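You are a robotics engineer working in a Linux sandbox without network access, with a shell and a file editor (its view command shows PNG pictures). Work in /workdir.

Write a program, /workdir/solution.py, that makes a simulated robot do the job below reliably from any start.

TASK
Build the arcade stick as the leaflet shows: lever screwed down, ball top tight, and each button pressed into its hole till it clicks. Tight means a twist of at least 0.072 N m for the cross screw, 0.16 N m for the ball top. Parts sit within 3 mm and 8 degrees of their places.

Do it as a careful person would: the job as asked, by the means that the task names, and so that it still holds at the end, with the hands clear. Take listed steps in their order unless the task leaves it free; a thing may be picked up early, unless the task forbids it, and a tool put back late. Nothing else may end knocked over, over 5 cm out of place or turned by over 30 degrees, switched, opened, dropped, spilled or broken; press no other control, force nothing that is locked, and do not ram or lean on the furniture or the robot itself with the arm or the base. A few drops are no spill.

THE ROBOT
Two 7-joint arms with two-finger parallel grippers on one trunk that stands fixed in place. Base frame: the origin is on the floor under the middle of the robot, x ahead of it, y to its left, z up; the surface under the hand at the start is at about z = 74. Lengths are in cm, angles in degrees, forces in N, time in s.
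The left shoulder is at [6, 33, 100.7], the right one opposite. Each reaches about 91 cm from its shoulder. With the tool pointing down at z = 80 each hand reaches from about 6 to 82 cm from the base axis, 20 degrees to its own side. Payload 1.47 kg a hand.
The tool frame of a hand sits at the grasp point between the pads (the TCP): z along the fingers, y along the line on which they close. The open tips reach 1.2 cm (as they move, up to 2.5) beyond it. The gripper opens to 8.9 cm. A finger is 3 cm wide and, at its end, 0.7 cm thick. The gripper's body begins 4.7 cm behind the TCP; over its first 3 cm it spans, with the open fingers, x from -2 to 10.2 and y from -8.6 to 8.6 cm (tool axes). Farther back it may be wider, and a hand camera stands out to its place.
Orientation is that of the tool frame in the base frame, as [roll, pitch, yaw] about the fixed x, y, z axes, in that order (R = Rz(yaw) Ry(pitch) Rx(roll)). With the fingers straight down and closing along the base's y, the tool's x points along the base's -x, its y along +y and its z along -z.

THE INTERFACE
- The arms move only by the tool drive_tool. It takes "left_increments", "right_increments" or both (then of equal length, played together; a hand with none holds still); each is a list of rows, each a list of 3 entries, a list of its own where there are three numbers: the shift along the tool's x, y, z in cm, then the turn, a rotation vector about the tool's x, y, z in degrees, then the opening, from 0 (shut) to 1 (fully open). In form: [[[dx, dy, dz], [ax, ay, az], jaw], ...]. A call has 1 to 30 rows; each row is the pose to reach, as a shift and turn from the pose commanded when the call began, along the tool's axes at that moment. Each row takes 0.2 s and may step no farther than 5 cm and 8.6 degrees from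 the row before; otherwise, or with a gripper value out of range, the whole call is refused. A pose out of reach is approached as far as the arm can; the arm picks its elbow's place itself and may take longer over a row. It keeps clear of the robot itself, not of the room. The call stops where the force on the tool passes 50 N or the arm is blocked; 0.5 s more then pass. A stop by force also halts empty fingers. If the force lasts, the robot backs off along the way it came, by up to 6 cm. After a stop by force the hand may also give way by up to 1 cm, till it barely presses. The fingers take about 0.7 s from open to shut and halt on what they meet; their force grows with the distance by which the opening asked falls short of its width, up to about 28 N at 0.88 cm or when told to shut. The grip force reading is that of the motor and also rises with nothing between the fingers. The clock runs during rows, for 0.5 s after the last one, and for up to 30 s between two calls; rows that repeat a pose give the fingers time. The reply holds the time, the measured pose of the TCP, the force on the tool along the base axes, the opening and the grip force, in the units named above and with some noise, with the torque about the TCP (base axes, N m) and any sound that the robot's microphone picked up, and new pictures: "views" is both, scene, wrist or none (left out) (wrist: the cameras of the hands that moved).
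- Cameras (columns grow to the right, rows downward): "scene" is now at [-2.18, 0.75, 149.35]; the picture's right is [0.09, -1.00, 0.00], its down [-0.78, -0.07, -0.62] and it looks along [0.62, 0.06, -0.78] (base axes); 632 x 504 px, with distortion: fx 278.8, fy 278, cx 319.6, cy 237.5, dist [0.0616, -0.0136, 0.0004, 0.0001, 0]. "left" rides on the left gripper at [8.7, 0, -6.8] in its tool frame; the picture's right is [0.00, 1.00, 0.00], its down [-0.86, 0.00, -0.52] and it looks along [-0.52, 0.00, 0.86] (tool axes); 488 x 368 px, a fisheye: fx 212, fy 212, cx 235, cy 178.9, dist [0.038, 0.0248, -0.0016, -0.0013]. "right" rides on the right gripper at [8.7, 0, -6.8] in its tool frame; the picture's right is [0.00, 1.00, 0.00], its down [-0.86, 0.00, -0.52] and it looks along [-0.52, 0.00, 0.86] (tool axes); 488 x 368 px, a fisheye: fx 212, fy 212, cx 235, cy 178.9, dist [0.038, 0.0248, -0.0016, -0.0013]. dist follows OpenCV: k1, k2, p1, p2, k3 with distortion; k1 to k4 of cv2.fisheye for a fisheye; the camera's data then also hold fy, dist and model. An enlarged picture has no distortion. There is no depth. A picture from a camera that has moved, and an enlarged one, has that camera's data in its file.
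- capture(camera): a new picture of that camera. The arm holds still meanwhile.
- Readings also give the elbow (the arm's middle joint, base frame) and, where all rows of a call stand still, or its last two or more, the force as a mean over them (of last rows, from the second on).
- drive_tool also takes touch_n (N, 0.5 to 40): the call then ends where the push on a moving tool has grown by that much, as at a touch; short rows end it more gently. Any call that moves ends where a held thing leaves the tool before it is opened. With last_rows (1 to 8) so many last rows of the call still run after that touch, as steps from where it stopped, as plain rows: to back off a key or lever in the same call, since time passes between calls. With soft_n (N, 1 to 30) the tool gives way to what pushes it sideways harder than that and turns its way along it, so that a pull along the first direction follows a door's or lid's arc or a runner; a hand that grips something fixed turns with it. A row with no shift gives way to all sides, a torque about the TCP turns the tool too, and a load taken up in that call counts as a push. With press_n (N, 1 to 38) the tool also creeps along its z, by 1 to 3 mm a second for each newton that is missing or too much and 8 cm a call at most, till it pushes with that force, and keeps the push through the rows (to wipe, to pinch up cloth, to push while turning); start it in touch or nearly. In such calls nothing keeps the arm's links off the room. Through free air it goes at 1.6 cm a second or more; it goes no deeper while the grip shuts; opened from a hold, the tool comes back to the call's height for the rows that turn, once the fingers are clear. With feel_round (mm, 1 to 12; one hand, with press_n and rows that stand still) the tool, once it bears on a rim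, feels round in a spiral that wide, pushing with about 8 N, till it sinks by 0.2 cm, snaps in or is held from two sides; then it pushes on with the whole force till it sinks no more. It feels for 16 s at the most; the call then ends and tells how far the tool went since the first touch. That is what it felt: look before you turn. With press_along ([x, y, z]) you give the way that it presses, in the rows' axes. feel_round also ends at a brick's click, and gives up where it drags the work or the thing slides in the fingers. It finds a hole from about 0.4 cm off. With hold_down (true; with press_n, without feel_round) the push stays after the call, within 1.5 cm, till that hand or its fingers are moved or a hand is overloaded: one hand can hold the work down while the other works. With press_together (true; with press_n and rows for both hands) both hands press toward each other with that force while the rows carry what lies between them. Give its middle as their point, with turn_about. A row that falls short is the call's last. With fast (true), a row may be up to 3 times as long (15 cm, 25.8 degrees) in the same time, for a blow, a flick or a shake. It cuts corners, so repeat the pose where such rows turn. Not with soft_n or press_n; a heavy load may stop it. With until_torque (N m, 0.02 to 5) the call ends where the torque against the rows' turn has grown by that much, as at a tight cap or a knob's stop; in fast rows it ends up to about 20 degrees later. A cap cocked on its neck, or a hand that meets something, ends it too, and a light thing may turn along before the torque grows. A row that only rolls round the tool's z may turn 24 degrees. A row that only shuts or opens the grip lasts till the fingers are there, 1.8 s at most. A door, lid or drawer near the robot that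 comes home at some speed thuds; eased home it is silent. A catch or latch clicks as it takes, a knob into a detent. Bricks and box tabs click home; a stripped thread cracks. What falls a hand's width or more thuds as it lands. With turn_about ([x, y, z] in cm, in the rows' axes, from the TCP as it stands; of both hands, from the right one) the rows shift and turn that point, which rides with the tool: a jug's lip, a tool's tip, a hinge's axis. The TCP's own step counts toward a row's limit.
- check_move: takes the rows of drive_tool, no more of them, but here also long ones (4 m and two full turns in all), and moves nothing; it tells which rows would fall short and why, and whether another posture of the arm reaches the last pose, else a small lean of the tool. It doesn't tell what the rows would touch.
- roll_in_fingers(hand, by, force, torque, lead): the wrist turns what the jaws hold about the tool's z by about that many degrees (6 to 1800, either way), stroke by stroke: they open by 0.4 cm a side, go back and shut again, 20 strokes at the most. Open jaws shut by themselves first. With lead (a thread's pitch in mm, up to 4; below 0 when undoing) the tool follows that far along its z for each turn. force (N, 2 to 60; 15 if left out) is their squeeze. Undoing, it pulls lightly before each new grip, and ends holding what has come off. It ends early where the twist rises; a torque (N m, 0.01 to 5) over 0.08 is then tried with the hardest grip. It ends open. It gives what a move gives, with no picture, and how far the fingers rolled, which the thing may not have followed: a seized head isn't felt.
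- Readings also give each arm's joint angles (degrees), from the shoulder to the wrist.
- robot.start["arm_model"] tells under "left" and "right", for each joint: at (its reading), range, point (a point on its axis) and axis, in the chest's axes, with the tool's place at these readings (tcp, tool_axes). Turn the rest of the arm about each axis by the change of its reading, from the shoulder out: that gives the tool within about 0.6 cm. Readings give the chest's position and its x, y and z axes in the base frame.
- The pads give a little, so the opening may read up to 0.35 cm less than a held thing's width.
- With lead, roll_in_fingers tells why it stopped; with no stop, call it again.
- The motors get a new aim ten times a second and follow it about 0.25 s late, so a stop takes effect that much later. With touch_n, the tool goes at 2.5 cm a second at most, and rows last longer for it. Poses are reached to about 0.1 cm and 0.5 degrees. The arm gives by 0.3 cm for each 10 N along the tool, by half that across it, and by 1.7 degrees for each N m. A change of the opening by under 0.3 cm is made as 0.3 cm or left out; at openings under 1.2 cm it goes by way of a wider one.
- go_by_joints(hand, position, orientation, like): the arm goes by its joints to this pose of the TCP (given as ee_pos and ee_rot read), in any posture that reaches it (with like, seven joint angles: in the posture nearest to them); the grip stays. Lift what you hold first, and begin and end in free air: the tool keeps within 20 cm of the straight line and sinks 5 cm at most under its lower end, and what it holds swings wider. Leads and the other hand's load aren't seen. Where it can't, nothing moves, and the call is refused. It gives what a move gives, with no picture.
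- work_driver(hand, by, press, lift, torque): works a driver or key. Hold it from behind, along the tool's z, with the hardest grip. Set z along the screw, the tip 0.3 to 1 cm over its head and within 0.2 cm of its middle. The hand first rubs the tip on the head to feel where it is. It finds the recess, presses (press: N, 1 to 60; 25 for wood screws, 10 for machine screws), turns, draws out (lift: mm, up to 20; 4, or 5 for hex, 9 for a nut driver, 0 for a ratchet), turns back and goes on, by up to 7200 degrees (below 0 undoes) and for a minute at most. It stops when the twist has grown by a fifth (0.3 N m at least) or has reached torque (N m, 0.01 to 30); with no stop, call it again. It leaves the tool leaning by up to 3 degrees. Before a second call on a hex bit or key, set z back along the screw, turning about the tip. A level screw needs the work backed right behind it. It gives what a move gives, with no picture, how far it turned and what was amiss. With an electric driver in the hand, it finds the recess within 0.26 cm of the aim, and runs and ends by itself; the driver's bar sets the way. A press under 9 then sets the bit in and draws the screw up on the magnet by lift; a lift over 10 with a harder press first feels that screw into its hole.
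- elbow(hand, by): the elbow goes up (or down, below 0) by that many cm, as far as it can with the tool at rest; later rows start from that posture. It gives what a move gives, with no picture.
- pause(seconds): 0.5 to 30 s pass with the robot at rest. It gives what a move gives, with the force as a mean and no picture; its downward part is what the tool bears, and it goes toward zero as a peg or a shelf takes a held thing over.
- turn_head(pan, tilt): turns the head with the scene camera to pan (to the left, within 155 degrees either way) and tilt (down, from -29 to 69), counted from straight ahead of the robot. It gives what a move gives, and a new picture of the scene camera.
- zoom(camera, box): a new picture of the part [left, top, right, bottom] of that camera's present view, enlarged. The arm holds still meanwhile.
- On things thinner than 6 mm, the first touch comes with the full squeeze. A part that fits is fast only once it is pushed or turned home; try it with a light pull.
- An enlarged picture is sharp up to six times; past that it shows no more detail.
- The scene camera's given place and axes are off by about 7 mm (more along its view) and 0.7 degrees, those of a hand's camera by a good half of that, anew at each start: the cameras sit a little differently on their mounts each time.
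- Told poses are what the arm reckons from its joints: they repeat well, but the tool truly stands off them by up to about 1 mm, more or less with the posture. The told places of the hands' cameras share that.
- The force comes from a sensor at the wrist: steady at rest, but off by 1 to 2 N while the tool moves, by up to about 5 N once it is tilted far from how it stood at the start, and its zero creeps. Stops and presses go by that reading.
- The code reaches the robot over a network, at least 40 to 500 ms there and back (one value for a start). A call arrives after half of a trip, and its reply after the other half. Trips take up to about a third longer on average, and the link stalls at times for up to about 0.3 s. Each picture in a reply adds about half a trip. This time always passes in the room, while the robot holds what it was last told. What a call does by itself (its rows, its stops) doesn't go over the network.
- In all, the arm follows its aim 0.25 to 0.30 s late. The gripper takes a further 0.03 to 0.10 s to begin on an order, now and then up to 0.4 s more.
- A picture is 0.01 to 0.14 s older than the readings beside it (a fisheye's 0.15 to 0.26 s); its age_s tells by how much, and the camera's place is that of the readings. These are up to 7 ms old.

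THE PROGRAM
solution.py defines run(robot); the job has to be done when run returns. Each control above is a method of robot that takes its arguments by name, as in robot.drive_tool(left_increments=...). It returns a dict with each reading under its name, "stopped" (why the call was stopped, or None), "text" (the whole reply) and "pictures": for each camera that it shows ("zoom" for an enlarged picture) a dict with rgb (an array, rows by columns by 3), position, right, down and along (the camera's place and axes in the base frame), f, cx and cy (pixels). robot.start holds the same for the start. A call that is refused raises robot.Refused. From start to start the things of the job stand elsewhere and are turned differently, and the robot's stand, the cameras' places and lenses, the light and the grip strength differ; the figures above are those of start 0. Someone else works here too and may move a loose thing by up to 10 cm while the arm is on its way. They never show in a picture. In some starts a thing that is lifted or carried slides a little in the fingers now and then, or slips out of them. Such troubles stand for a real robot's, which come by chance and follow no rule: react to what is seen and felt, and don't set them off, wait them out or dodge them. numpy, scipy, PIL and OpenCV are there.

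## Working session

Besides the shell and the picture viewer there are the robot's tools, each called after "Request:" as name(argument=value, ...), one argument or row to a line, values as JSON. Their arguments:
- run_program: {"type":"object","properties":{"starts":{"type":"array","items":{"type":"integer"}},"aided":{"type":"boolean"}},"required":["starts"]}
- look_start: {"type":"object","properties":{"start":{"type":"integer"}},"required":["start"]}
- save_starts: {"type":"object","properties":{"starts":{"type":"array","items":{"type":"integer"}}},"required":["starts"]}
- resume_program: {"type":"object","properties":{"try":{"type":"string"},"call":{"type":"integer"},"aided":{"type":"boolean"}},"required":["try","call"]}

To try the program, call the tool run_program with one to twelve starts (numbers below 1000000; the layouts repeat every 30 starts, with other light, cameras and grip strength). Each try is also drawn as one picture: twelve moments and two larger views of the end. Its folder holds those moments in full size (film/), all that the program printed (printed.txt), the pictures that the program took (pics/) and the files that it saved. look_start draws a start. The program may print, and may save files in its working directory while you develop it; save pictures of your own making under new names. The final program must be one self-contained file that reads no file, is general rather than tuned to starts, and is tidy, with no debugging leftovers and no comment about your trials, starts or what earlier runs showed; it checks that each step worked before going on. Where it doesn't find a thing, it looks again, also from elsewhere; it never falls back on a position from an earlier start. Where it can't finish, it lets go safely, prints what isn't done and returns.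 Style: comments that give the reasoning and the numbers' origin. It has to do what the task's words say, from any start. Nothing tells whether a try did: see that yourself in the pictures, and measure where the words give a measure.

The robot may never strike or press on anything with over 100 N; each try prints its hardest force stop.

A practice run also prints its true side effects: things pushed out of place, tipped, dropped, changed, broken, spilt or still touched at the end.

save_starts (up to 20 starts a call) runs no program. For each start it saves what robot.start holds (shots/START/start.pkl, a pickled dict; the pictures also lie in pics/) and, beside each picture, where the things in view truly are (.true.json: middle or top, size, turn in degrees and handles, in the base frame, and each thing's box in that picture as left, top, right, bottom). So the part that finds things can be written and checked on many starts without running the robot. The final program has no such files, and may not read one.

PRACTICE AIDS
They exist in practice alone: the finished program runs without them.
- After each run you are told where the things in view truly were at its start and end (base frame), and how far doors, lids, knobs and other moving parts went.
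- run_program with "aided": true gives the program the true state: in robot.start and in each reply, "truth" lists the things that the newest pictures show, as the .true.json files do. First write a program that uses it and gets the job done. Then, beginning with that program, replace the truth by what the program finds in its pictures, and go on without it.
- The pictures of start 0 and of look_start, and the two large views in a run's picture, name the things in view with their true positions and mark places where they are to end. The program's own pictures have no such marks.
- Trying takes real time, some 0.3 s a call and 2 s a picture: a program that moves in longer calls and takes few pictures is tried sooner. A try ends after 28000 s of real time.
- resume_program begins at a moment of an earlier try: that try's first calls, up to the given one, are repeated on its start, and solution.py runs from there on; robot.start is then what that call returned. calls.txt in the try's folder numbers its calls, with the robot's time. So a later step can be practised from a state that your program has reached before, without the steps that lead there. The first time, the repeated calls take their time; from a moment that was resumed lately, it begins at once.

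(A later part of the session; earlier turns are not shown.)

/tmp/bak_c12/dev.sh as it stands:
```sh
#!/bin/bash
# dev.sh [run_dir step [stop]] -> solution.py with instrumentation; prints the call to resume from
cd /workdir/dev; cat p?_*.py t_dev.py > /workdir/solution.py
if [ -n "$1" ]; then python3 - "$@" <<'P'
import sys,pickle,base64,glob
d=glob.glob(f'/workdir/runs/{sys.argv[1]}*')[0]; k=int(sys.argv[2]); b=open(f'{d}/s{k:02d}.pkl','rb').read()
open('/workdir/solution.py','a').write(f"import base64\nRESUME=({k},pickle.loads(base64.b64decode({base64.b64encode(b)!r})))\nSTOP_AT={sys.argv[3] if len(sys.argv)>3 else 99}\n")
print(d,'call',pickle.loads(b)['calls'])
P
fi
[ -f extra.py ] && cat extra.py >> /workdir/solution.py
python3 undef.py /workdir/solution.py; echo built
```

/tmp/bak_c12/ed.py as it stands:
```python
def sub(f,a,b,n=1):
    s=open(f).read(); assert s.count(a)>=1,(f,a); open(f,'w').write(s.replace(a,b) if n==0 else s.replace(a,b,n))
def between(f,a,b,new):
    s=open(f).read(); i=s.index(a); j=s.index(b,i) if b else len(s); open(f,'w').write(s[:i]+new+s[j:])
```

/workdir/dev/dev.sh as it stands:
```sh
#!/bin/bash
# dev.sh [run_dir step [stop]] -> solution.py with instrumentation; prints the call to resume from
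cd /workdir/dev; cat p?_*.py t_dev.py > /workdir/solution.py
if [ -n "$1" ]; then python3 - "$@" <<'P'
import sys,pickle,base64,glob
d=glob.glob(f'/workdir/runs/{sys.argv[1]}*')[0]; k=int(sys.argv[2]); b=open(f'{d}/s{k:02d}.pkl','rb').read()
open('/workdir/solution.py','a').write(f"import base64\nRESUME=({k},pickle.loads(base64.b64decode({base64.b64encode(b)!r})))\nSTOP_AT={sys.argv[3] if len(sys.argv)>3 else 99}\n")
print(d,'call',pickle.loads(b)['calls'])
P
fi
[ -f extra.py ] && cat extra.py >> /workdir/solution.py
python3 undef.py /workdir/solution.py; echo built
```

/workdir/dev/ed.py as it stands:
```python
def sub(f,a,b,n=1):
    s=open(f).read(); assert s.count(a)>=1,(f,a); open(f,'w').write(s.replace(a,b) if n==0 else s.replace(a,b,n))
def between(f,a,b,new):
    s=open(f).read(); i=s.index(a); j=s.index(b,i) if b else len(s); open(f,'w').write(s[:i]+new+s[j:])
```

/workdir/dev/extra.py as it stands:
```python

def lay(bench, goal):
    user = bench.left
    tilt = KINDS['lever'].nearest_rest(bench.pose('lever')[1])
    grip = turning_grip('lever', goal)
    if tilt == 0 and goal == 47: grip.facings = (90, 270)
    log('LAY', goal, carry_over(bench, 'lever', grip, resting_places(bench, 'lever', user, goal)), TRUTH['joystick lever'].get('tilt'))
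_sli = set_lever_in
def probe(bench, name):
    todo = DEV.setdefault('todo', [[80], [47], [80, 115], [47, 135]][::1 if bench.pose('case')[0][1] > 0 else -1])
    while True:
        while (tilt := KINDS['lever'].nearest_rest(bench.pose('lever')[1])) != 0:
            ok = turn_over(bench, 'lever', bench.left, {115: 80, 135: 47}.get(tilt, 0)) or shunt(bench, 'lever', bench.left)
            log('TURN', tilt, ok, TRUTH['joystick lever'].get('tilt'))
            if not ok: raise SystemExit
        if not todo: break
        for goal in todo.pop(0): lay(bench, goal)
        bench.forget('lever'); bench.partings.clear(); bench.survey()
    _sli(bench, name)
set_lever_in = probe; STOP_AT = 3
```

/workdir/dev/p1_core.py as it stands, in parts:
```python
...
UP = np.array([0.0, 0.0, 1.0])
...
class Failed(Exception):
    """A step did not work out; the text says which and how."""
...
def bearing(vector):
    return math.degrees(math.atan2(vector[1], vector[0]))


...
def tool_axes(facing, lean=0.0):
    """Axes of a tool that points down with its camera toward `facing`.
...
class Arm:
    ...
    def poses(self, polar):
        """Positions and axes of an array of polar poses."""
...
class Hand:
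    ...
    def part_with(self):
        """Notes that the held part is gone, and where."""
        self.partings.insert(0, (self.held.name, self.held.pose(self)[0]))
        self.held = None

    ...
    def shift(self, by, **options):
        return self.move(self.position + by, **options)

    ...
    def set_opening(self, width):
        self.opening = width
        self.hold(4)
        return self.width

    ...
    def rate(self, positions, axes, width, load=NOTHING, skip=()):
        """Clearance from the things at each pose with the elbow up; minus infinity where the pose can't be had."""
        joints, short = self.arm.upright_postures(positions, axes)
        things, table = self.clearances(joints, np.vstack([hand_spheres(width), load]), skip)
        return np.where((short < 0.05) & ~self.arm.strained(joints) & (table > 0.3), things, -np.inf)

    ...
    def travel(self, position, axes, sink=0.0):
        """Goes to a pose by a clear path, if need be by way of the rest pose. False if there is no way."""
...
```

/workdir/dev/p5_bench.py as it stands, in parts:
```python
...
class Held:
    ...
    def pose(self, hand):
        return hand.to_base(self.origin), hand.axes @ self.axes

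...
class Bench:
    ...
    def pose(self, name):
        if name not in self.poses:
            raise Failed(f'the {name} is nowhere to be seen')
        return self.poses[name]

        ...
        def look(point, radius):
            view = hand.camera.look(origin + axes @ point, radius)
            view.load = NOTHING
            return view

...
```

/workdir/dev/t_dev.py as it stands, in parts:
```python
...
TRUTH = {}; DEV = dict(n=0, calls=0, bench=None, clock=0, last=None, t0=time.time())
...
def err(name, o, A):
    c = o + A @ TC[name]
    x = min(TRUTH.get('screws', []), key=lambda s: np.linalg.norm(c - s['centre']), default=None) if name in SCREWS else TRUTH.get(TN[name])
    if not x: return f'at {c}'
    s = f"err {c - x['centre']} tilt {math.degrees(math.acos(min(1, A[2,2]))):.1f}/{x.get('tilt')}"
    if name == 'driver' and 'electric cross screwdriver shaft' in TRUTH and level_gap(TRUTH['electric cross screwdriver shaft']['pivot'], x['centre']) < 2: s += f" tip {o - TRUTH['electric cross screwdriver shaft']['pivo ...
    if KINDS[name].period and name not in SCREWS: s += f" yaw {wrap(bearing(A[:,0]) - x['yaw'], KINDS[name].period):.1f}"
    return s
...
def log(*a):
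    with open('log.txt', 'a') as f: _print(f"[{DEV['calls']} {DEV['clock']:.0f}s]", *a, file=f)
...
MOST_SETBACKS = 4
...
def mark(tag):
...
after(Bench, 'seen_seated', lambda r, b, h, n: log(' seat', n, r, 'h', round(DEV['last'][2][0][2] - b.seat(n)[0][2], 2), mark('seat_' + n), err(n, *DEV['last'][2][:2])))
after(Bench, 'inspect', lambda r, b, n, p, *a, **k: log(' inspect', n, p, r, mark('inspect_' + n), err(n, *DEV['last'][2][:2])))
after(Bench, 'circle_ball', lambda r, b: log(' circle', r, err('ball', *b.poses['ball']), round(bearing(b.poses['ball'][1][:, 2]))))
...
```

```bash
cd /workdir/dev && sed -i 's/after(Hand, .lower., lambda r, h, p, A, \*\*k:/after(Hand, "lower", lambda r, h, p, A, *a, **k:/' t_dev.py && for s in 301 319; do echo == $s; grep -v "log error\|screw\|ball\| red " /workdir/runs/058_start$s/log.txt | cut -c1-190; done
```

```text
== 301
[0 0s] STEP survey (real 0)
[103 146s]  sight l driver #1 q 0.75 err [-0.06  0.05  0.03] tilt 0.0/0 tip [-0.16  0.05  0.03] yaw 0.5
[139 216s]  survey []
[139 216s] STEP bring_case_within_reach (real 191)
[139 216s] STEP probe lever (real 191)
[139 216s] LAY 80 False 0
[226 321s]  sight l driver #12 q 0.69 err [-0.06  0.05  0.02] tilt 0.0/0 tip [-0.16  0.05  0.02] yaw 0.5
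[226 321s]  on case lever [[49.9, 20.1], [49.0, 19.3], [50.8, 19.2], [48.5, 20.5]]
[234 355s]  inspect lever [69.73 12.18 74.  ] True #13 q 0.29 err [ 0.37 -0.39 -0.91] tilt 135.0/0 yaw 0.4
[271 431s]  survey []
[275 444s]  sight l lever #21 q 0.85 err [0.08 0.   0.09] tilt 0.0/0 yaw 0.1
[278 450s]  grip lever l lean 0 reach 67 w 0.89 at [69.81 12.16 81.59]
[282 462s]   lower touch off [0.07 0.03 0.4 ] F [ 0.  -0.5  0.4]
[284 465s]  set down [ 32.97 -15.07  84.41]
[295 485s]  inspect lever [ 36.12 -15.    77.39] True #22 q 0.53 err [ 0.76 -0.08 -0.87] tilt 135.0/46 yaw -0.5
[295 485s] LAY 47 True 46
[381 590s]  sight l driver #23 q 0.76 err [-0.05  0.05  0.02] tilt 0.0/0 tip [-0.15  0.05  0.02] yaw 0.3
[381 590s]  on case lever [[49.0, 19.4], [50.1, 20.2], [50.8, 19.4], [48.5, 20.7]]
[391 626s]  inspect lever [ 38.76 -16.08  74.88] True #24 q 0.58 err [ 0.74 -0.06 -0.9 ] tilt 135.0/46 yaw -0.3
[426 693s]  survey ['lever err [-0.1  -0.11 -0.04] tilt 47.0/46 yaw -0.3']
[433 710s]  sight r lever #34 q 0.65 err [-0.01 -0.09 -0.04] tilt 47.0/46 yaw -0.5
[436 715s]  grip lever r lean 0 reach 34 w 0.89 at [ 34.42 -14.99  80.93]
[440 724s]   lower touch off [-0.06  0.07  0.32] F [-0.4 -0.1  0.3]
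[442 727s]  set down [ 37.09 -14.24  85.03]
[442 727s] TURN 47 True 0
[446 737s]  sight r lever #35 q 0.87 err [-0.05  0.03  0.03] tilt 0.0/0 yaw -0.2
[449 742s]  grip lever r lean 35 reach 35 w 0.89 at [ 35.25 -14.03  81.29]
[453 753s]   lower touch off [0.08 0.02 0.35] F [-0.3 -0.4  0.3]
[455 756s]  set down [ 39.55 -14.83  82.15]
[463 768s]  inspect lever [ 35.84 -15.01  76.21] True #36 q 0.35 err [-2.32 -2.46  0.49] tilt 135.0/80 yaw -1.6
[463 768s] LAY 80 True 80
[469 789s]  sight l lever #37 q 0.70 err [ 0.04  0.05 -0.  ] tilt 80.0/80 yaw 0.1
[471 791s]  grip lever l lean 0 reach 56 w 4.88 at [ 33.87 -15.13  80.64]
[471 791s] Setback: the fingers met something on the way down to the lever.
[558 892s]  sight l driver #38 q 0.71 err [-0.07  0.06  0.03] tilt 0.0/0 tip [-0.17  0.06  0.03] yaw 0.2
[558 892s]  on case lever [[49.0, 19.3], [50.0, 20.2], [51.0, 19.3], [48.5, 20.4]]
[568 926s]  inspect lever [ 33.5  -13.95  74.88] True #39 q 0.37 err [-3.6   0.3   0.52] tilt 135.0/80 yaw 89.8
[602 989s]  survey ['lever err [-0.06 -0.07  0.01] tilt 80.0/80 yaw -0.3']
[609 1007s]  sight r lever #50 q 0.84 err [-0.   -0.06  0.04] tilt 80.0/80 yaw -0.2
[612 1012s]  grip lever r lean -35 reach 38 w 0.89 at [ 39.5  -15.01  78.21]
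[616 1022s]   lower touch off [-0.03  0.1   0.39] F [-0.3  0.3  0.8]
[618 1025s]  set down [ 34.81 -14.4   85.16]
[618 1025s] TURN 80 True 0
[622 1035s]  sight r lever #51 q 0.81 err [ 0.03 -0.08  0.07] tilt 0.0/0 yaw 0.1
[625 1040s]  grip lever r lean 0 reach 35 w 0.89 at [ 36.07 -15.    81.64]
[629 1051s]   lower touch off [-0.01  0.07  0.27] F [-0.3 -0.2  0.3]
[631 1054s]  set down [ 33.27 -13.57  84.35]
[639 1065s]  inspect lever [ 36.11 -15.06  77.39] True #52 q 0.60 err [ 0.61 -0.45 -0.96] tilt 135.0/46 yaw -0.2
[639 1065s] LAY 47 True 46
[643 1077s]  sight r lever #53 q 0.76 err [ 0.05 -0.12 -0.1 ] tilt 47.0/46 yaw -0.1
[646 1082s]  grip lever r lean 45 reach 36 w 4.39 at [ 37.51 -15.7   78.59]
[651 1096s]   lower touch off [-0.01 -0.01  0.51] F [0.  0.1 0.1]
[653 1099s]  set down [ 36.93 -14.41  82.77]
[661 1111s]  inspect lever [ 35.9  -15.06  77.11] True #54 q 0.44 err [ 0.05 -0.1   0.05] tilt 135.0/136 yaw -0.9
[661 1111s] LAY 135 True 136
[747 1210s]  sight l driver #55 q 0.70 err [-0.04  0.05  0.02] tilt 0.0/0 tip [-0.14  0.05  0.02] yaw 0.2
[747 1210s]  on case lever [[49.0, 19.3], [50.1, 20.1], [50.9, 19.5], [48.5, 20.6]]
[757 1245s]  inspect lever [ 35.97 -17.68  74.  ] True #56 q 0.69 err [0.06 0.08 0.11] tilt 135.0/136 yaw -0.0
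[792 1312s]  survey ['lever err [0.05 0.08 0.07] tilt 135.0/136 yaw -0.0']
[799 1330s]  sight r lever #65 q 0.71 err [ 0.01 -0.05 -0.01] tilt 135.0/136 yaw 0.2
[802 1335s]  grip lever r lean -40 reach 36 w 4.39 at [ 36.83 -14.53  78.73]
[806 1346s]   lower touch off [-0.02  0.01  0.22] F [-0.6  0.   0.6]
[808 1349s]  set down [ 36.   -16.65  82.36]
[810 1355s]  flipped right [-22.3 -57.9  75.3 161.8  61.8  39.2   8.8] [ 32.  34.  86. -16. -19. -41.]
[816 1363s]  inspect lever [ 36.   -15.12  77.39] True #66 q 0.63 err [ 0.01 -0.94 -0.96] tilt 135.0/46 yaw -0.4
[816 1363s] TURN 135 True 46
[823 1385s]  sight l lever #67 q 0.68 err [-0.07 -0.03 -0.01] tilt 47.0/46 yaw -0.2
[826 1390s]  grip lever l lean 0 reach 55 w 0.89 at [ 35.86 -13.33  81.02]
[830 1401s]   lower touch off [0.02 0.04 0.37] F [-0.1  1.  -0.3]
[832 1404s]  set down [ 37.42 -14.92  85.12]
[832 1404s] TURN 47 True 0
[836 1409s]  sight l lever #68 q 0.81 err [ 0.02 -0.02  0.06] tilt 0.0/0 yaw -0.1
[839 1416s]  grip lever l lean 0 reach 56 w 4.39 at [ 35.91 -14.89  78.85]
[844 1424s]  held lever #69 q 0.82 hold [-0.03 -0.02  2.44] z [ 0.01  0.   -1.  ] err [-0.01  0.05  0.09] tilt 0.7/0 yaw 0.1
[848 1427s]  sight l case #70 q 0.97 err [-0.07 -0.01  0.01] tilt 0.0/0 yaw -0.4
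[851 1432s]   lower touch off [-0.01  0.01  2.09] F [ 0.4  0.3 -1. ]
[852 1452s]   feel ['the left tool went since the first touch: [-0.02, 0.03, 0.01]'] 
[857 1458s]  seat lever True h 0.09 #71 q 0.65 err [-0.02 -0.02  0.09] tilt 0.0/0 yaw 0.6
[857 1458s] END real 1333
== 319
[0 0s] STEP survey (real 0)
[103 168s]  sight l driver #1 q 0.75 err [-0.03  0.02  0.05] tilt 0.0/0 tip [-0.13  0.02  0.05] yaw -0.1
[140 251s]  survey []
[140 251s] STEP bring_case_within_reach (real 215)
[140 251s] STEP probe lever (real 215)
[144 264s]  sight l lever #14 q 0.85 err [-0.11 -0.1   0.04] tilt 0.0/0 yaw -0.3
[147 270s]  grip lever l lean 35 reach 42 w 0.88 at [46.63 22.29 81.33]
[151 281s]   lower touch off [0.15 0.08 0.39] F [0.  0.7 2.2]
[153 285s]  set down [41.82 24.72 82.11]
[161 300s]  inspect lever [38.87 27.11 76.21] True #15 q 0.19 err [-2.38  1.73  0.49] tilt 135.0/80 yaw 6.6
[161 300s] LAY 80 True 80
[247 418s]  sight l driver #16 q 0.75 err [-0.03  0.03  0.05] tilt 0.0/0 tip [-0.13  0.03  0.05] yaw -0.1
[247 418s]  on case lever [[44.2, 2.8], [44.2, 1.0], [45.8, 0.8], [50.8, -6.7]]
[255 459s]  inspect lever [37.   29.75 74.88] True #17 q 0.14 err [-1.95  2.51  0.48] tilt 135.0/80 yaw -12.9
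[292 544s]  survey ['lever err [-0.04  0.03 -0.  ] tilt 80.0/80 yaw 2.0']
[296 555s]  sight l lever #29 q 0.85 err [-0.   -0.07  0.05] tilt 80.0/80 yaw -0.0
[299 561s]  grip lever l lean -35 reach 37 w 0.88 at [41.77 24.79 78.22]
[300 563s] !! drive_tool stopped in row 7 (left hand): the held thing left the tool; the commanded pose is now the measured one None
[301 565s] Setback: the lever has slipped out of the fingers.
[388 681s]  sight l driver #30 q 0.76 err [-0.04  0.05  0.05] tilt 0.0/0 tip [-0.14  0.05  0.05] yaw -0.1
[388 681s]  on case lever [[44.2, 3.0], [44.2, 1.1], [45.8, 0.9], [38.9, 7.3]]
[396 720s]  inspect lever [37.5  28.73 74.88] True #31 q 0.22 err [-1.58  2.41  0.47] tilt 135.0/80 yaw -0.9
[429 797s]  sight l lever #42 q 0.88 err [ 0.04 -0.03  0.06] tilt 80.0/80 yaw -0.0
[432 803s]  grip lever l lean -35 reach 38 w 0.88 at [42.47 24.14 78.26]
[436 815s]   lower touch off [-0.01 -0.04  0.38] F [0.4 1.2 1.5]
[438 818s]  set down [38.05 25.92 85.16]
[438 818s] TURN 80 True 0
[442 828s]  sight l lever #43 q 0.80 err [-0.06  0.03  0.02] tilt 0.0/0 yaw -0.4
[445 834s]  grip lever l lean 0 reach 33 w 0.88 at [38.95 26.99 81.71]
[449 843s]   lower touch off [0.02 0.03 0.33] F [0.2 0.9 1.8]
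[451 847s]  set down [41.35 24.96 84.45]
[459 862s]  inspect lever [38.91 27.08 77.39] True #44 q 0.49 err [-0.58  0.39 -0.82] tilt 135.0/46 yaw -0.4
[459 862s] LAY 47 True 46
[545 976s]  sight l driver #45 q 0.75 err [-0.04  0.01  0.04] tilt 0.0/0 tip [-0.14  0.01  0.04] yaw 0.2
[545 976s]  on case lever [[44.2, 2.8], [44.2, 1.1], [63.1, 2.2], [49.8, -6.9]]
[553 1010s]  inspect lever [36.25 25.3  74.88] True #46 q 0.55 err [-0.62  0.44 -0.82] tilt 135.0/46 yaw -0.6
[586 1088s]  sight l lever #58 q 0.70 err [-0.07 -0.04  0.03] tilt 47.0/46 yaw -0.3
[589 1095s]  grip lever l lean 0 reach 35 w 0.88 at [40.23 25.91 81.04]
[593 1108s]   lower touch off [0.   0.03 0.4 ] F [-0.4 -0.6  1.7]
[595 1111s]  set down [40.33 26.76 85.17]
[595 1111s] TURN 47 True 0
[599 1122s]  sight l lever #59 q 0.94 err [0.01 0.   0.02] tilt 0.0/0 yaw 0.1
[602 1128s]  grip lever l lean 35 reach 33 w 0.88 at [39.12 28.09 81.25]
[606 1139s]   lower touch off [-0.06  0.05  0.31] F [0.2 0.4 2.1]
[608 1143s]  set down [41.63 24.75 82.04]
[616 1158s]  inspect lever [38.87 27.11 76.21] True #60 q 0.26 err [ 1.4  -0.99  0.52] tilt 135.0/80 yaw 89.1
[616 1158s] LAY 80 True 80
[620 1171s]  sight l lever #61 q 0.76 err [ 0.06 -0.05  0.09] tilt 80.0/80 yaw -0.1
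[622 1174s]  grip lever l lean 0 reach 32 w 4.37 at [37.37 28.43 80.75]
[622 1174s] Setback: the fingers met something on the way down to the lever.
[709 1286s]  sight l driver #62 q 0.76 err [-0.04  0.    0.05] tilt 0.0/0 tip [-0.14  0.    0.05] yaw 0.2
[709 1286s]  on case lever [[44.2, 2.9], [44.2, 1.0], [45.9, 0.8], [63.1, 2.3]]
[717 1324s]  inspect lever [36.75 29.59 74.88] True #63 q 0.17 err [-1.41  2.47  0.47] tilt 135.0/80 yaw 1.6
[754 1408s]  survey ['lever err [ 0.04 -0.07  0.  ] tilt 80.0/80 yaw -0.2']
[758 1419s]  sight l lever #75 q 0.86 err [ 0.07 -0.08  0.03] tilt 80.0/80 yaw -0.2
[761 1425s]  grip lever l lean -35 reach 36 w 0.88 at [41.45 24.73 78.2 ]
[765 1436s]   lower touch off [ 0.02 -0.03  0.38] F [-0.3 -2.9 -0.3]
[767 1439s]  set down [38.49 28.22 85.06]
[767 1439s] TURN 80 True 0
[771 1449s]  sight l lever #76 q 0.79 err [-0.02 -0.07  0.02] tilt 0.0/0 yaw -0.2
[774 1455s]  grip lever l lean 0 reach 34 w 0.88 at [39.06 26.96 81.68]
[777 1461s]  flipped left [-32.9 -65.4  92.4 162.7  37.   35.2  68.2] [-15.  32.  84.  42. -20.  64.]
[778 1465s]   lower touch off [-0.01 -0.05  0.25] F [1.3 0.9 1.2]
[780 1468s]  set down [36.98 24.62 84.41]
[788 1483s]  inspect lever [39.08 27.09 77.39] True #77 q 0.40 err [ 0.37  0.48 -0.88] tilt 135.0/46 yaw 0.3
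[788 1483s] LAY 47 True 46
[792 1496s]  sight l lever #78 q 0.85 err [-0.05  0.03  0.  ] tilt 47.0/46 yaw 0.1
[795 1502s]  grip lever l lean -40 reach 34 w 4.39 at [39.92 28.1  78.7 ]
[799 1515s]   lower touch off [0.   0.05 0.41] F [-0.6 -2.9 -0.2]
[801 1518s]  set down [38.59 28.11 82.61]
[809 1530s]  inspect lever [39.04 26.89 77.11] True #79 q 0.60 err [-0.04 -0.08 -0.06] tilt 135.0/136 yaw -0.3
[809 1530s] LAY 135 True 136
[895 1647s]  sight l driver #80 q 0.75 err [-0.03  0.01  0.04] tilt 0.0/0 tip [-0.13  0.01  0.04] yaw -0.3
[895 1647s]  on case lever [[44.2, 2.9], [44.2, 1.0], [62.3, -1.9], [45.9, 0.7]]
[903 1686s]  inspect lever [38.5  28.95 74.88] True #81 q 0.68 err [-0.06  0.03  0.06] tilt 135.0/136 yaw 0.1
[940 1766s]  survey ['lever err [-0.05 -0.    0.  ] tilt 135.0/136 yaw 0.1']
[944 1778s]  sight l lever #93 q 0.45 err [-0.05  0.01  0.06] tilt 135.0/136 yaw -0.1
[947 1784s]  grip lever l lean 45 reach 33 w 4.39 at [38.54 28.05 78.63]
[951 1795s]   lower touch off [-0.02  0.02  0.27] F [0.5 0.4 0.8]
[953 1799s]  set down [40.19 26.06 82.75]
[961 1811s]  inspect lever [39.09 26.92 77.39] True #94 q 0.23 err [ 0.45 -0.09 -0.88] tilt 135.0/46 yaw -2.1
[961 1811s] TURN 135 True 46
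[965 1824s]  sight l lever #95 q 0.71 err [-0.06 -0.07  0.02] tilt 47.0/46 yaw -1.5
[968 1830s]  grip lever l lean -10 reach 32 w 0.91 at [37.36 28.31 80.91]
[971 1837s] !! drive_tool stopped in row 16 (left hand): the held thing left the tool; the commanded pose is now the measured one None
[972 1838s]  set down [37.95 28.19 85.03]
[972 1838s] Setback: the lever has slipped out of the fingers.
[1059 1950s]  sight l driver #96 q 0.76 err [-0.05  0.01  0.05] tilt 0.0/0 tip [-0.15  0.01  0.05] yaw -0.2
[1059 1950s]  on case lever [[44.2, 3.0], [44.2, 1.1], [45.9, 0.9], [38.7, 7.9]]
[1067 1985s]  inspect lever [44.65 20.6  74.88] True #97 q 0.10 err [-3.46 -0.19  0.5 ] tilt 135.0/80 yaw 89.7
[1104 2068s]  survey ['lever err [-0.07  0.01  0.02] tilt 80.0/80 yaw 1.0']
[1109 2082s]  sight l lever #109 q 0.86 err [0.03 0.03 0.06] tilt 80.0/80 yaw -0.3
[1112 2089s]  grip lever l lean -35 reach 47 w 0.88 at [51.11 20.94 78.26]
[1116 2100s]   lower touch off [ 0.08 -0.06  0.4 ] F [-0.1 -2.5 -0.2]
[1118 2104s]  set down [38.55 28.25 85.21]
[1118 2104s] TURN 80 True 0
[1122 2110s]  sight l lever #110 q 0.73 err [-0.04 -0.01  0.01] tilt 0.0/0 yaw 0.1
[1125 2117s]  grip lever l lean 0 reach 34 w 4.39 at [39.01 26.8  78.72]
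[1126 2119s] !! drive_tool stopped in row 5 (left hand): the held thing left the tool; the commanded pose is now the measured one None
[1130 2126s] Setback: the lever has slipped out of the fingers.
[1130 2126s] END real 1886
```

```bash
cd /workdir/dev && python3 - <<'E'
from ed import *
sub('t_dev.py',"mark('inspect_' + n), err(n, *DEV['last'][2][:2])))","mark('inspect_' + n), err(n, *b.poses[n]) if r else ''))")
E
cat > /tmp/extra_screw.py <<'E'

_ssu = stand_screw_up
def stand_screw_up(bench, hand):
    rng = DEV.setdefault('rng', np.random.default_rng(int(abs(bench.pose('case')[0][0] * 1e5)) % 100000))
    k = DEV['drops'] = DEV.get('drops', 0) + 1
    if k in (1, 2, 5):
        o, A = bench.pose('case')
        for _ in range(20):
            spot = np.array([rng.uniform(-13, -4), -6.4, 0]) if k == 1 else np.array([rng.uniform(-13.5, -2), rng.uniform(-8, 8), 0])
            P = o + A @ spot + UP * (rng.uniform(1.2, 2) if k == 1 else rng.uniform(2, 8))
            tool = tool_axes(bearing(P - hand.arm.shoulder) + rng.uniform(-60, 60))
            if hand.rate((P - tool @ hand.held.origin)[None], tool[None], 2)[0] > .5 and hand.travel(P - tool @ hand.held.origin, tool): break
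        hand.set_opening(2); hand.shift(3 * UP); name = hand.held.name
        hand.part_with(); bench.partings[0] = (name, P + rng.normal(size=3) * 2.5)
        hand.set_opening(0); hand.camera.look(P, 10)
        log('DROP', spot.round(1), P.round(1), [(np.round((np.array(s['centre']) - o) @ A, 1).tolist(), s.get('tilt')) for s in TRUTH['screws']])
        raise Failed('test drop')
    _ssu(bench, hand)
    if k == 4: raise Failed('test put down')
STOP_AT = 5; MOST_SETBACKS = 8
E
cp /tmp/extra_screw.py extra.py && ./dev.sh
```

```text
built
```

Request:
run_program(
  starts=[321,320,302,303,306,307],
  aided=true,
)

```text
start 321: the program ran to its end; ended at 2924 s after 1495 calls; force stops 0; side effects: none; picture: runs/059_start321/film.png
truly, at the start (base frame, cm): arcade stick case middle [61.3, -1.7, 76.6], turned -88.0 degrees; joystick lever middle [82.1, 38.5, 77.7], turned -122.0 degrees; dust washer middle [70.1, 24.2, 76.9], turned -78.0 degrees; ball top middle [65.5, 34.7, 75.6], turned 81.0 degrees; pink push button middle [65.9, -22.5, 75.6], turned -178.0 degrees; white push button middle [45.1, -35.9, 75.6], turned 41.0 degrees; green push button middle [63.0, -35.2, 75.6], turned 26.0 degrees; blue push button middle [75.0, -9.2, 75.6], turned -71.0 degrees; red push button middle [52.0, -29.4, 75.6], turned -135.0 degrees; grey push button middle [73.3, -20.1, 75.6], turned -45.0 degrees; orange push button middle [46.0, -10.3, 75.6], turned -150.0 degrees; yellow push button middle [75.9, -1.4, 75.6], turned 5.0 degrees; electric cross screwdriver middle [56.3, 30.0, 89.9], turned -57.0 degrees; way bar (green end pushed in: it drives in; red: o middle [56.0, 29.8, 84.8], slid to 0.5 (shut -0.5, open 0.5); electric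 cross screwdriver shaft middle [56.4, 30.1, 79.5], turned to -0.0 degrees (shut 0.0, open 360.0); tool block middle [56.4, 30.1, 77.5], turned -57.0 degrees
truly, at the end (base frame, cm): arcade stick case middle [61.3, -1.7, 76.6], turned -88.0 degrees; joystick lever middle [61.1, 6.4, 79.9], turned -88.0 degrees; dust washer middle [70.1, 24.2, 76.9], turned -78.0 degrees; cross screw middle [59.8, 1.8, 79.5], turned -121.0 degrees; cross screw middle [64.5, 6.5, 79.5], turned 169.0 degrees; pink push button middle [65.9, -22.5, 75.6], turned -178.0 degrees; white push button middle [45.1, -35.9, 75.6], turned 41.0 degrees; green push button middle [63.0, -35.2, 75.6], turned 26.0 degrees; blue push button middle [75.0, -9.2, 75.6], turned -71.0 degrees; red push button middle [52.0, -29.4, 75.6], turned -135.0 degrees; grey push button middle [73.3, -20.1, 75.6], turned -45.0 degrees; orange push button middle [46.0, -10.3, 75.6], turned -150.0 degrees; yellow push button middle [75.9, -1.4, 75.6], turned 5.0 degrees; way bar (green end pushed in: it drives in; red: o middle [56.0, 29.8, 84.8], slid to 0.5 (shut -0.5, open 0.5); electric cross screwdriver middle [56.3, 30.0, 89.9], turned -57.0 degrees; tool block middle [56.4, 30.1, 77.5], turned -57.0 degrees
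truly, parts that move: way bar (green end pushed in: it drives in; red: o slides from -5 (shut) to 5 (open) mm: 5 at the start, 5 to 5 on the way, 5 at the end; electric cross screwdriver shaft turns from 0 (shut) to 360 (open) degrees: -0 at the start, -0 to -0 on the way, -0 at the end
Setback: test drop.
Setback: test drop.
Setback: the first screw is nowhere to be seen.
Setback: the second screw is nowhere to be seen.
Setback: the second screw is not where it was.
Setback: the second screw is not where it was.
Setback: the second screw is not where it was.
Setback: the second screw is not where it was.

start 320: the program ran to its end; ended at 1654 s after 1011 calls; force stops 0; side effects: none; picture: runs/059_start320/film.png
truly, at the start (base frame, cm): arcade stick case middle [50.1, 5.2, 76.6], turned 7.0 degrees; joystick lever middle [56.3, 20.9, 77.7], turned 89.0 degrees; dust washer middle [74.9, 32.6, 76.9], turned -81.0 degrees; cross screw middle [65.3, 40.9, 74.3], turned 125.0 degrees; cross screw middle [64.3, 27.8, 74.3], turned -106.0 degrees; ball top middle [71.2, 17.7, 75.7], turned 38.0 degrees; pink push button middle [70.3, -25.0, 75.6], turned 18.0 degrees; white push button middle [75.8, -16.9, 75.6], turned -176.0 degrees; green push button middle [49.5, -42.5, 75.6], turned -180.0 degrees; blue push button middle [47.8, -25.6, 75.6], turned -71.0 degrees; red push button middle [54.0, -30.0, 75.6], turned -132.0 degrees; grey push button middle [46.7, -33.0, 75.6], turned -163.0 degrees; orange push button middle [62.9, -12.1, 75.6], turned -136.0 degrees; yellow push button middle [68.1, -31.2, 75.6], turned 164.0 degrees; electric cross screwdriver middle [54.0, 32.5, 89.9], turned -65.0 degrees; way bar (green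 end pushed in: it drives in; red: o middle [53.5, 32.3, 84.8], slid to 0.5 (shut -0.5, open 0.5)
truly, at the end (base frame, cm): arcade stick case middle [50.1, 5.2, 76.6], turned 7.0 degrees; joystick lever middle [42.0, 4.2, 79.9], turned 7.0 degrees; dust washer middle [74.9, 32.6, 76.9], turned -81.0 degrees; cross screw middle [42.4, 0.9, 79.5], turned -83.0 degrees; ball top middle [71.2, 17.7, 75.7], turned 38.0 degrees; pink push button middle [70.3, -25.0, 75.6], turned 18.0 degrees; white push button middle [75.8, -16.9, 75.6], turned -176.0 degrees; green push button middle [49.5, -42.5, 75.6], turned -180.0 degrees; blue push button middle [47.8, -25.6, 75.6], turned -71.0 degrees; red push button middle [54.0, -30.0, 75.6], turned -132.0 degrees; grey push button middle [46.7, -33.0, 75.6], turned -163.0 degrees; orange push button middle [62.9, -12.1, 75.6], turned -136.0 degrees; yellow push button middle [68.1, -31.2, 75.6], turned 164.0 degrees; way bar (green end pushed in: it drives in; red: o middle [53.5, 32.3, 84.8], slid to 0.5 (shut -0.5, open 0.5); electric cross screwdriver middle [54.0, 32.5, 89.9], turned -65.0 degrees; tool block middle [54.1, 32.5, 77.5], turned -65.0 degrees
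truly, parts that move: way bar (green end pushed in: it drives in; red: o slides from -5 (shut) to 5 (open) mm: 5 at the start, 5 to 5 on the way, 5 at the end
Setback: test drop.
Setback: test drop.
Setback: test put down.
Setback: test drop.

start 302: the program ran to its end; ended at 2824 s after 1438 calls; force stops 0; side effects: none; picture: runs/059_start302/film.png
truly, at the start (base frame, cm): arcade stick case middle [62.3, 7.8, 76.6], turned -89.0 degrees; joystick lever middle [38.1, 21.0, 77.7], turned 82.0 degrees; dust washer middle [60.7, 35.5, 76.9], turned -92.0 degrees; ball top middle [73.8, 49.9, 75.7], turned 94.0 degrees; pink push button middle [75.8, 9.8, 75.6], turned -180.0 degrees; white push button middle [74.4, -27.1, 75.6], turned 127.0 degrees; green push button middle [40.6, -9.7, 75.6], turned 108.0 degrees; blue push button middle [53.5, -17.5, 75.6], turned 113.0 degrees; red push button middle [46.3, 10.1, 75.6], turned 86.0 degrees; grey push button middle [56.0, -31.5, 75.6], turned 68.0 degrees; orange push button middle [65.3, -16.0, 75.6], turned 163.0 degrees; yellow push button middle [56.6, -24.6, 75.6], turned 90.0 degrees; electric cross screwdriver middle [48.9, 42.9, 89.9], turned -75.0 degrees; way bar (green end pushed in: it drives in; red: o middle [48.4, 42.8, 84.8], slid to 0.5 (shut -0.5, open 0.5); electric cross screwdriver shaft middle [49.0, 42.9, 79.5], turned to -0.0 degrees (shut 0.0, open 360.0); tool block middle [49.0, 42.9, 77.5], turned -75.0 degrees
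truly, at the end (base frame, cm): arcade stick case middle [59.0, 7.2, 76.6], turned -84.0 degrees; joystick lever middle [58.3, 15.3, 79.9], turned 96.0 degrees; dust washer middle [60.7, 35.5, 76.9], turned -92.0 degrees; cross screw middle [61.6, 15.7, 79.5], turned 50.0 degrees; ball top middle [73.8, 49.9, 75.7], turned 94.0 degrees; pink push button middle [75.8, 9.8, 75.6], turned -180.0 degrees; white push button middle [74.4, -27.1, 75.6], turned 127.0 degrees; green push button middle [40.6, -9.7, 75.6], turned 108.0 degrees; blue push button middle [53.5, -17.5, 75.6], turned 113.0 degrees; red push button middle [39.1, 2.9, 75.6], turned 74.0 degrees; grey push button middle [56.0, -31.5, 75.6], turned 68.0 degrees; orange push button middle [65.3, -16.0, 75.6], turned 163.0 degrees; yellow push button middle [56.6, -24.6, 75.6], turned 90.0 degrees; screw holder middle [60.6, 34.1, 75.6], turned -92.0 degrees; way bar (green end pushed in: it drives in; red: o middle [48.4, 42.8, 84.8], slid to 0.5 (shut -0.5, open 0.5); electric cross screwdriver middle [48.9, 42.9, 89.9], turned -75.0 degrees
truly, parts that move: way bar (green end pushed in: it drives in; red: o slides from -5 (shut) to 5 (open) mm: 5 at the start, 5 to 5 on the way, 5 at the end; electric cross screwdriver shaft turns from 0 (shut) to 360 (open) degrees: -0 at the start, -0 to -0 on the way, -0 at the end
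Setback: test drop.
Setback: test drop.
Setback: the first screw is nowhere to be seen.
Setback: the fingers did not get hold of the second screw.
Setback: the second screw has slipped out of the fingers.
Setback: the second screw is not where it was.
Setback: the second screw is not where it was.
Setback: the second screw is not where it was.

start 303: the program ran to its end; ended at 2210 s after 1124 calls; force stops 0; side effects: none; picture: runs/059_start303/film.png
truly, at the start (base frame, cm): arcade stick case middle [62.5, 3.0, 76.6], turned -90.0 degrees; joystick lever middle [46.5, 16.1, 77.7], turned -92.0 degrees; dust washer middle [65.8, 35.1, 76.9], turned -88.0 degrees; ball top middle [52.7, 23.0, 75.7], turned 91.0 degrees; pink push button middle [51.8, -16.7, 75.6], turned -2.0 degrees; white push button middle [75.8, -24.9, 75.6], turned 92.0 degrees; green push button middle [41.2, -12.2, 75.6], turned 25.0 degrees; blue push button middle [76.6, 11.4, 75.6], turned -56.0 degrees; red push button middle [75.4, 1.1, 75.6], turned 11.0 degrees; grey push button middle [61.4, -39.7, 75.6], turned -126.0 degrees; orange push button middle [67.6, -24.2, 75.6], turned 106.0 degrees; yellow push button middle [55.4, -32.7, 75.6], turned -44.0 degrees; electric cross screwdriver middle [55.0, 32.9, 89.9], turned -120.0 degrees; way bar (green end pushed in: it drives in; red: o middle [54.6, 33.1, 84.8], slid to 0.5 (shut -0.5, open 0.5); electric cross screwdriver shaft middle [55.1, 32.9, 79.5], turned to -0.0 degrees (shut 0.0, open 360.0); tool block middle [55.1, 32.8, 77.5], turned -120.0 degrees
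truly, at the end (base frame, cm): arcade stick case middle [60.5, 2.8, 76.6], turned -87.0 degrees; joystick lever middle [60.2, 10.9, 79.9], turned -87.0 degrees; dust washer middle [65.8, 35.1, 76.9], turned -88.0 degrees; cross screw middle [53.5, 7.0, 79.5], turned -89.0 degrees; cross screw middle [60.6, 5.2, 79.6], turned -39.0 degrees; ball top middle [52.7, 23.0, 75.7], turned 91.0 degrees; pink push button middle [51.8, -16.7, 75.6], turned -2.0 degrees; white push button middle [75.8, -24.9, 75.6], turned 92.0 degrees; green push button middle [41.2, -12.2, 75.6], turned 25.0 degrees; blue push button middle [76.6, 11.4, 75.6], turned -56.0 degrees; red push button middle [75.4, 1.1, 75.6], turned 11.0 degrees; grey push button middle [61.4, -39.7, 75.6], turned -126.0 degrees; orange push button middle [67.6, -24.2, 75.6], turned 106.0 degrees; yellow push button middle [55.4, -32.7, 75.6], turned -44.0 degrees; electric cross screwdriver middle [55.0, 32.9, 89.9], turned -120.0 degrees; way bar (green end pushed in: it drives in; red: o middle [54.6, 33.1, 84.8], slid to 0.5 (shut -0.5, open 0.5)
truly, parts that move: way bar (green end pushed in: it drives in; red: o slides from -5 (shut) to 5 (open) mm: 5 at the start, 5 to 5 on the way, 5 at the end; electric cross screwdriver shaft turns from 0 (shut) to 360 (open) degrees: -0 at the start, -0 to -0 on the way, -0 at the end
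Setback: test drop.
Setback: test drop.
Setback: the first screw is nowhere to be seen.
Setback: the first screw is nowhere to be seen.
Setback: the first screw is nowhere to be seen.
Setback: the first screw is nowhere to be seen.
Not done: set the first screw in; set the second screw in; drive the first screw; drive th

start 306: the program ran to its end; ended at 2381 s after 1220 calls; force stops 0; side effects: none; picture: runs/059_start306/film.png
truly, at the start (base frame, cm): arcade stick case middle [52.2, -1.6, 76.6], turned 90.0 degrees; joystick lever middle [59.8, 28.4, 77.7], turned -103.0 degrees; dust washer middle [72.3, 20.3, 76.9], turned -83.0 degrees; cross screw middle [56.3, 22.3, 74.3], turned 51.0 degrees; ball top middle [69.1, -1.3, 75.7], turned -24.0 degrees; pink push button middle [54.7, -43.0, 75.6], turned -35.0 degrees; white push button middle [58.5, -37.3, 75.6], turned -105.0 degrees; green push button middle [64.0, -42.4, 75.6], turned -180.0 degrees; blue push button middle [76.3, -34.4, 75.6], turned -23.0 degrees; red push button middle [67.8, -20.8, 75.6], turned -70.0 degrees; grey push button middle [37.4, -45.1, 75.6], turned 67.0 degrees; orange push button middle [73.0, -14.2, 75.6], turned -130.0 degrees; yellow push button middle [39.5, -23.8, 75.6], turned -66.0 degrees; electric cross screwdriver middle [46.9, 25.2, 89.9], turned -108.0 degrees; way bar (green end pushed in: it drives in; red: o middle [46.5, 25.4, 84.8], slid to 0.5 (shut -0.5, open 0.5); electric cross screwdriver shaft middle [47.0, 25.2, 79.5], turned to -0.0 degrees (shut 0.0, open 360.0)
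truly, at the end (base frame, cm): arcade stick case middle [51.2, -0.7, 76.6], turned 87.0 degrees; joystick lever middle [50.7, -8.8, 79.9], turned -93.0 degrees; dust washer middle [72.3, 20.3, 76.9], turned -83.0 degrees; cross screw middle [54.1, -9.0, 79.5], turned 44.0 degrees; cross screw middle [47.3, -8.6, 79.5], turned -61.0 degrees; ball top middle [69.1, -1.3, 75.7], turned -24.0 degrees; pink push button middle [54.7, -43.0, 75.6], turned -35.0 degrees; white push button middle [58.5, -37.3, 75.6], turned -105.0 degrees; green push button middle [64.0, -42.4, 75.6], turned -180.0 degrees; blue push button middle [76.3, -34.4, 75.6], turned -23.0 degrees; red push button middle [67.8, -20.8, 75.6], turned -70.0 degrees; grey push button middle [37.4, -45.1, 75.6], turned 67.0 degrees; orange push button middle [73.0, -14.2, 75.6], turned -130.0 degrees; yellow push button middle [39.5, -23.8, 75.6], turned -66.0 degrees; electric cross screwdriver middle [46.9, 25.2, 89.9], turned -108.0 degrees; screw holder middle [72.5, 18.9, 75.6], turned -83.0 degrees
truly, parts that move: way bar (green end pushed in: it drives in; red: o slides from -5 (shut) to 5 (open) mm: 5 at the start, 5 to 5 on the way, 5 at the end; electric cross screwdriver shaft turns from 0 (shut) to 360 (open) degrees: -0 at the start, -0 to -0 on the way, -0 at the end
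Setback: the lever has slipped out of the fingers.
Setback: test drop.
Setback: test drop.
Setback: the first screw is nowhere to be seen.
Setback: test put down.
Setback: test drop.

start 307: the program ran to its end; ended at 2794 s after 1495 calls; force stops 0; side effects: none; picture: runs/059_start307/film.png
truly, at the start (base frame, cm): arcade stick case middle [59.9, -8.0, 76.6], turned -91.0 degrees; joystick lever middle [43.0, 11.3, 77.7], turned 30.0 degrees; dust washer middle [71.3, 21.7, 76.9], turned -93.0 degrees; ball top middle [78.3, 25.1, 75.7], turned 144.0 degrees; pink push button middle [44.3, -5.8, 75.6], turned -46.0 degrees; white push button middle [41.2, -28.4, 75.6], turned 172.0 degrees; green push button middle [56.1, -29.8, 75.6], turned -57.0 degrees; blue push button middle [73.8, -28.6, 75.6], turned -62.0 degrees; red push button middle [35.9, -21.2, 75.6], turned 143.0 degrees; grey push button middle [41.3, -39.9, 75.6], turned 122.0 degrees; orange push button middle [44.2, -19.1, 75.6], turned -152.0 degrees; yellow push button middle [62.1, -40.5, 75.6], turned -101.0 degrees; electric cross screwdriver middle [55.8, 29.1, 89.9], turned -77.0 degrees; way bar (green end pushed in: it drives in; red: o middle [55.3, 29.0, 84.8], slid to 0.5 (shut -0.5, open 0.5); electric cross screwdriver shaft middle [55.9, 29.2, 79.5], turned to -0.0 degrees (shut 0.0, open 360.0); tool block middle [55.9, 29.2, 77.5], turned -77.0 degrees
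truly, at the end (base frame, cm): arcade stick case middle [55.1, -10.1, 76.6], turned -85.0 degrees; joystick lever middle [54.5, -2.0, 79.9], turned 94.0 degrees; dust washer middle [71.3, 21.7, 76.9], turned -93.0 degrees; cross screw middle [51.1, -2.4, 79.5], turned 48.0 degrees; cross screw middle [57.9, -1.8, 79.5], turned 17.0 degrees; ball top middle [78.3, 25.1, 75.7], turned 144.0 degrees; pink push button middle [36.0, 21.0, 75.6], turned -15.0 degrees; white push button middle [41.2, -28.4, 75.6], turned 172.0 degrees; green push button middle [56.1, -29.8, 75.6], turned -57.0 degrees; blue push button middle [73.8, -28.6, 75.6], turned -62.0 degrees; red push button middle [35.9, -21.2, 75.6], turned 143.0 degrees; grey push button middle [41.3, -39.9, 75.6], turned 122.0 degrees; orange push button middle [36.0, 0.1, 75.6], turned -105.0 degrees; yellow push button middle [62.1, -40.5, 75.6], turned -101.0 degrees; way bar (green end pushed in: it drives in; red: o middle [55.3, 29.0, 84.8], slid to 0.5 (shut -0.5, open 0.5); electric cross screwdriver middle [55.8, 29.1, 89.9], turned -77.0 degrees
truly, parts that move: way bar (green end pushed in: it drives in; red: o slides from -5 (shut) to 5 (open) mm: 5 at the start, 5 to 5 on the way, 5 at the end; electric cross screwdriver shaft turns from 0 (shut) to 360 (open) degrees: -0 at the start, -0 to -0 on the way, -0 at the end
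Setback: test drop.
Setback: test drop.
Setback: the first screw is nowhere to be seen.
Setback: the first screw is nowhere to be seen.
Setback: test put down.
Setback: test drop.
```

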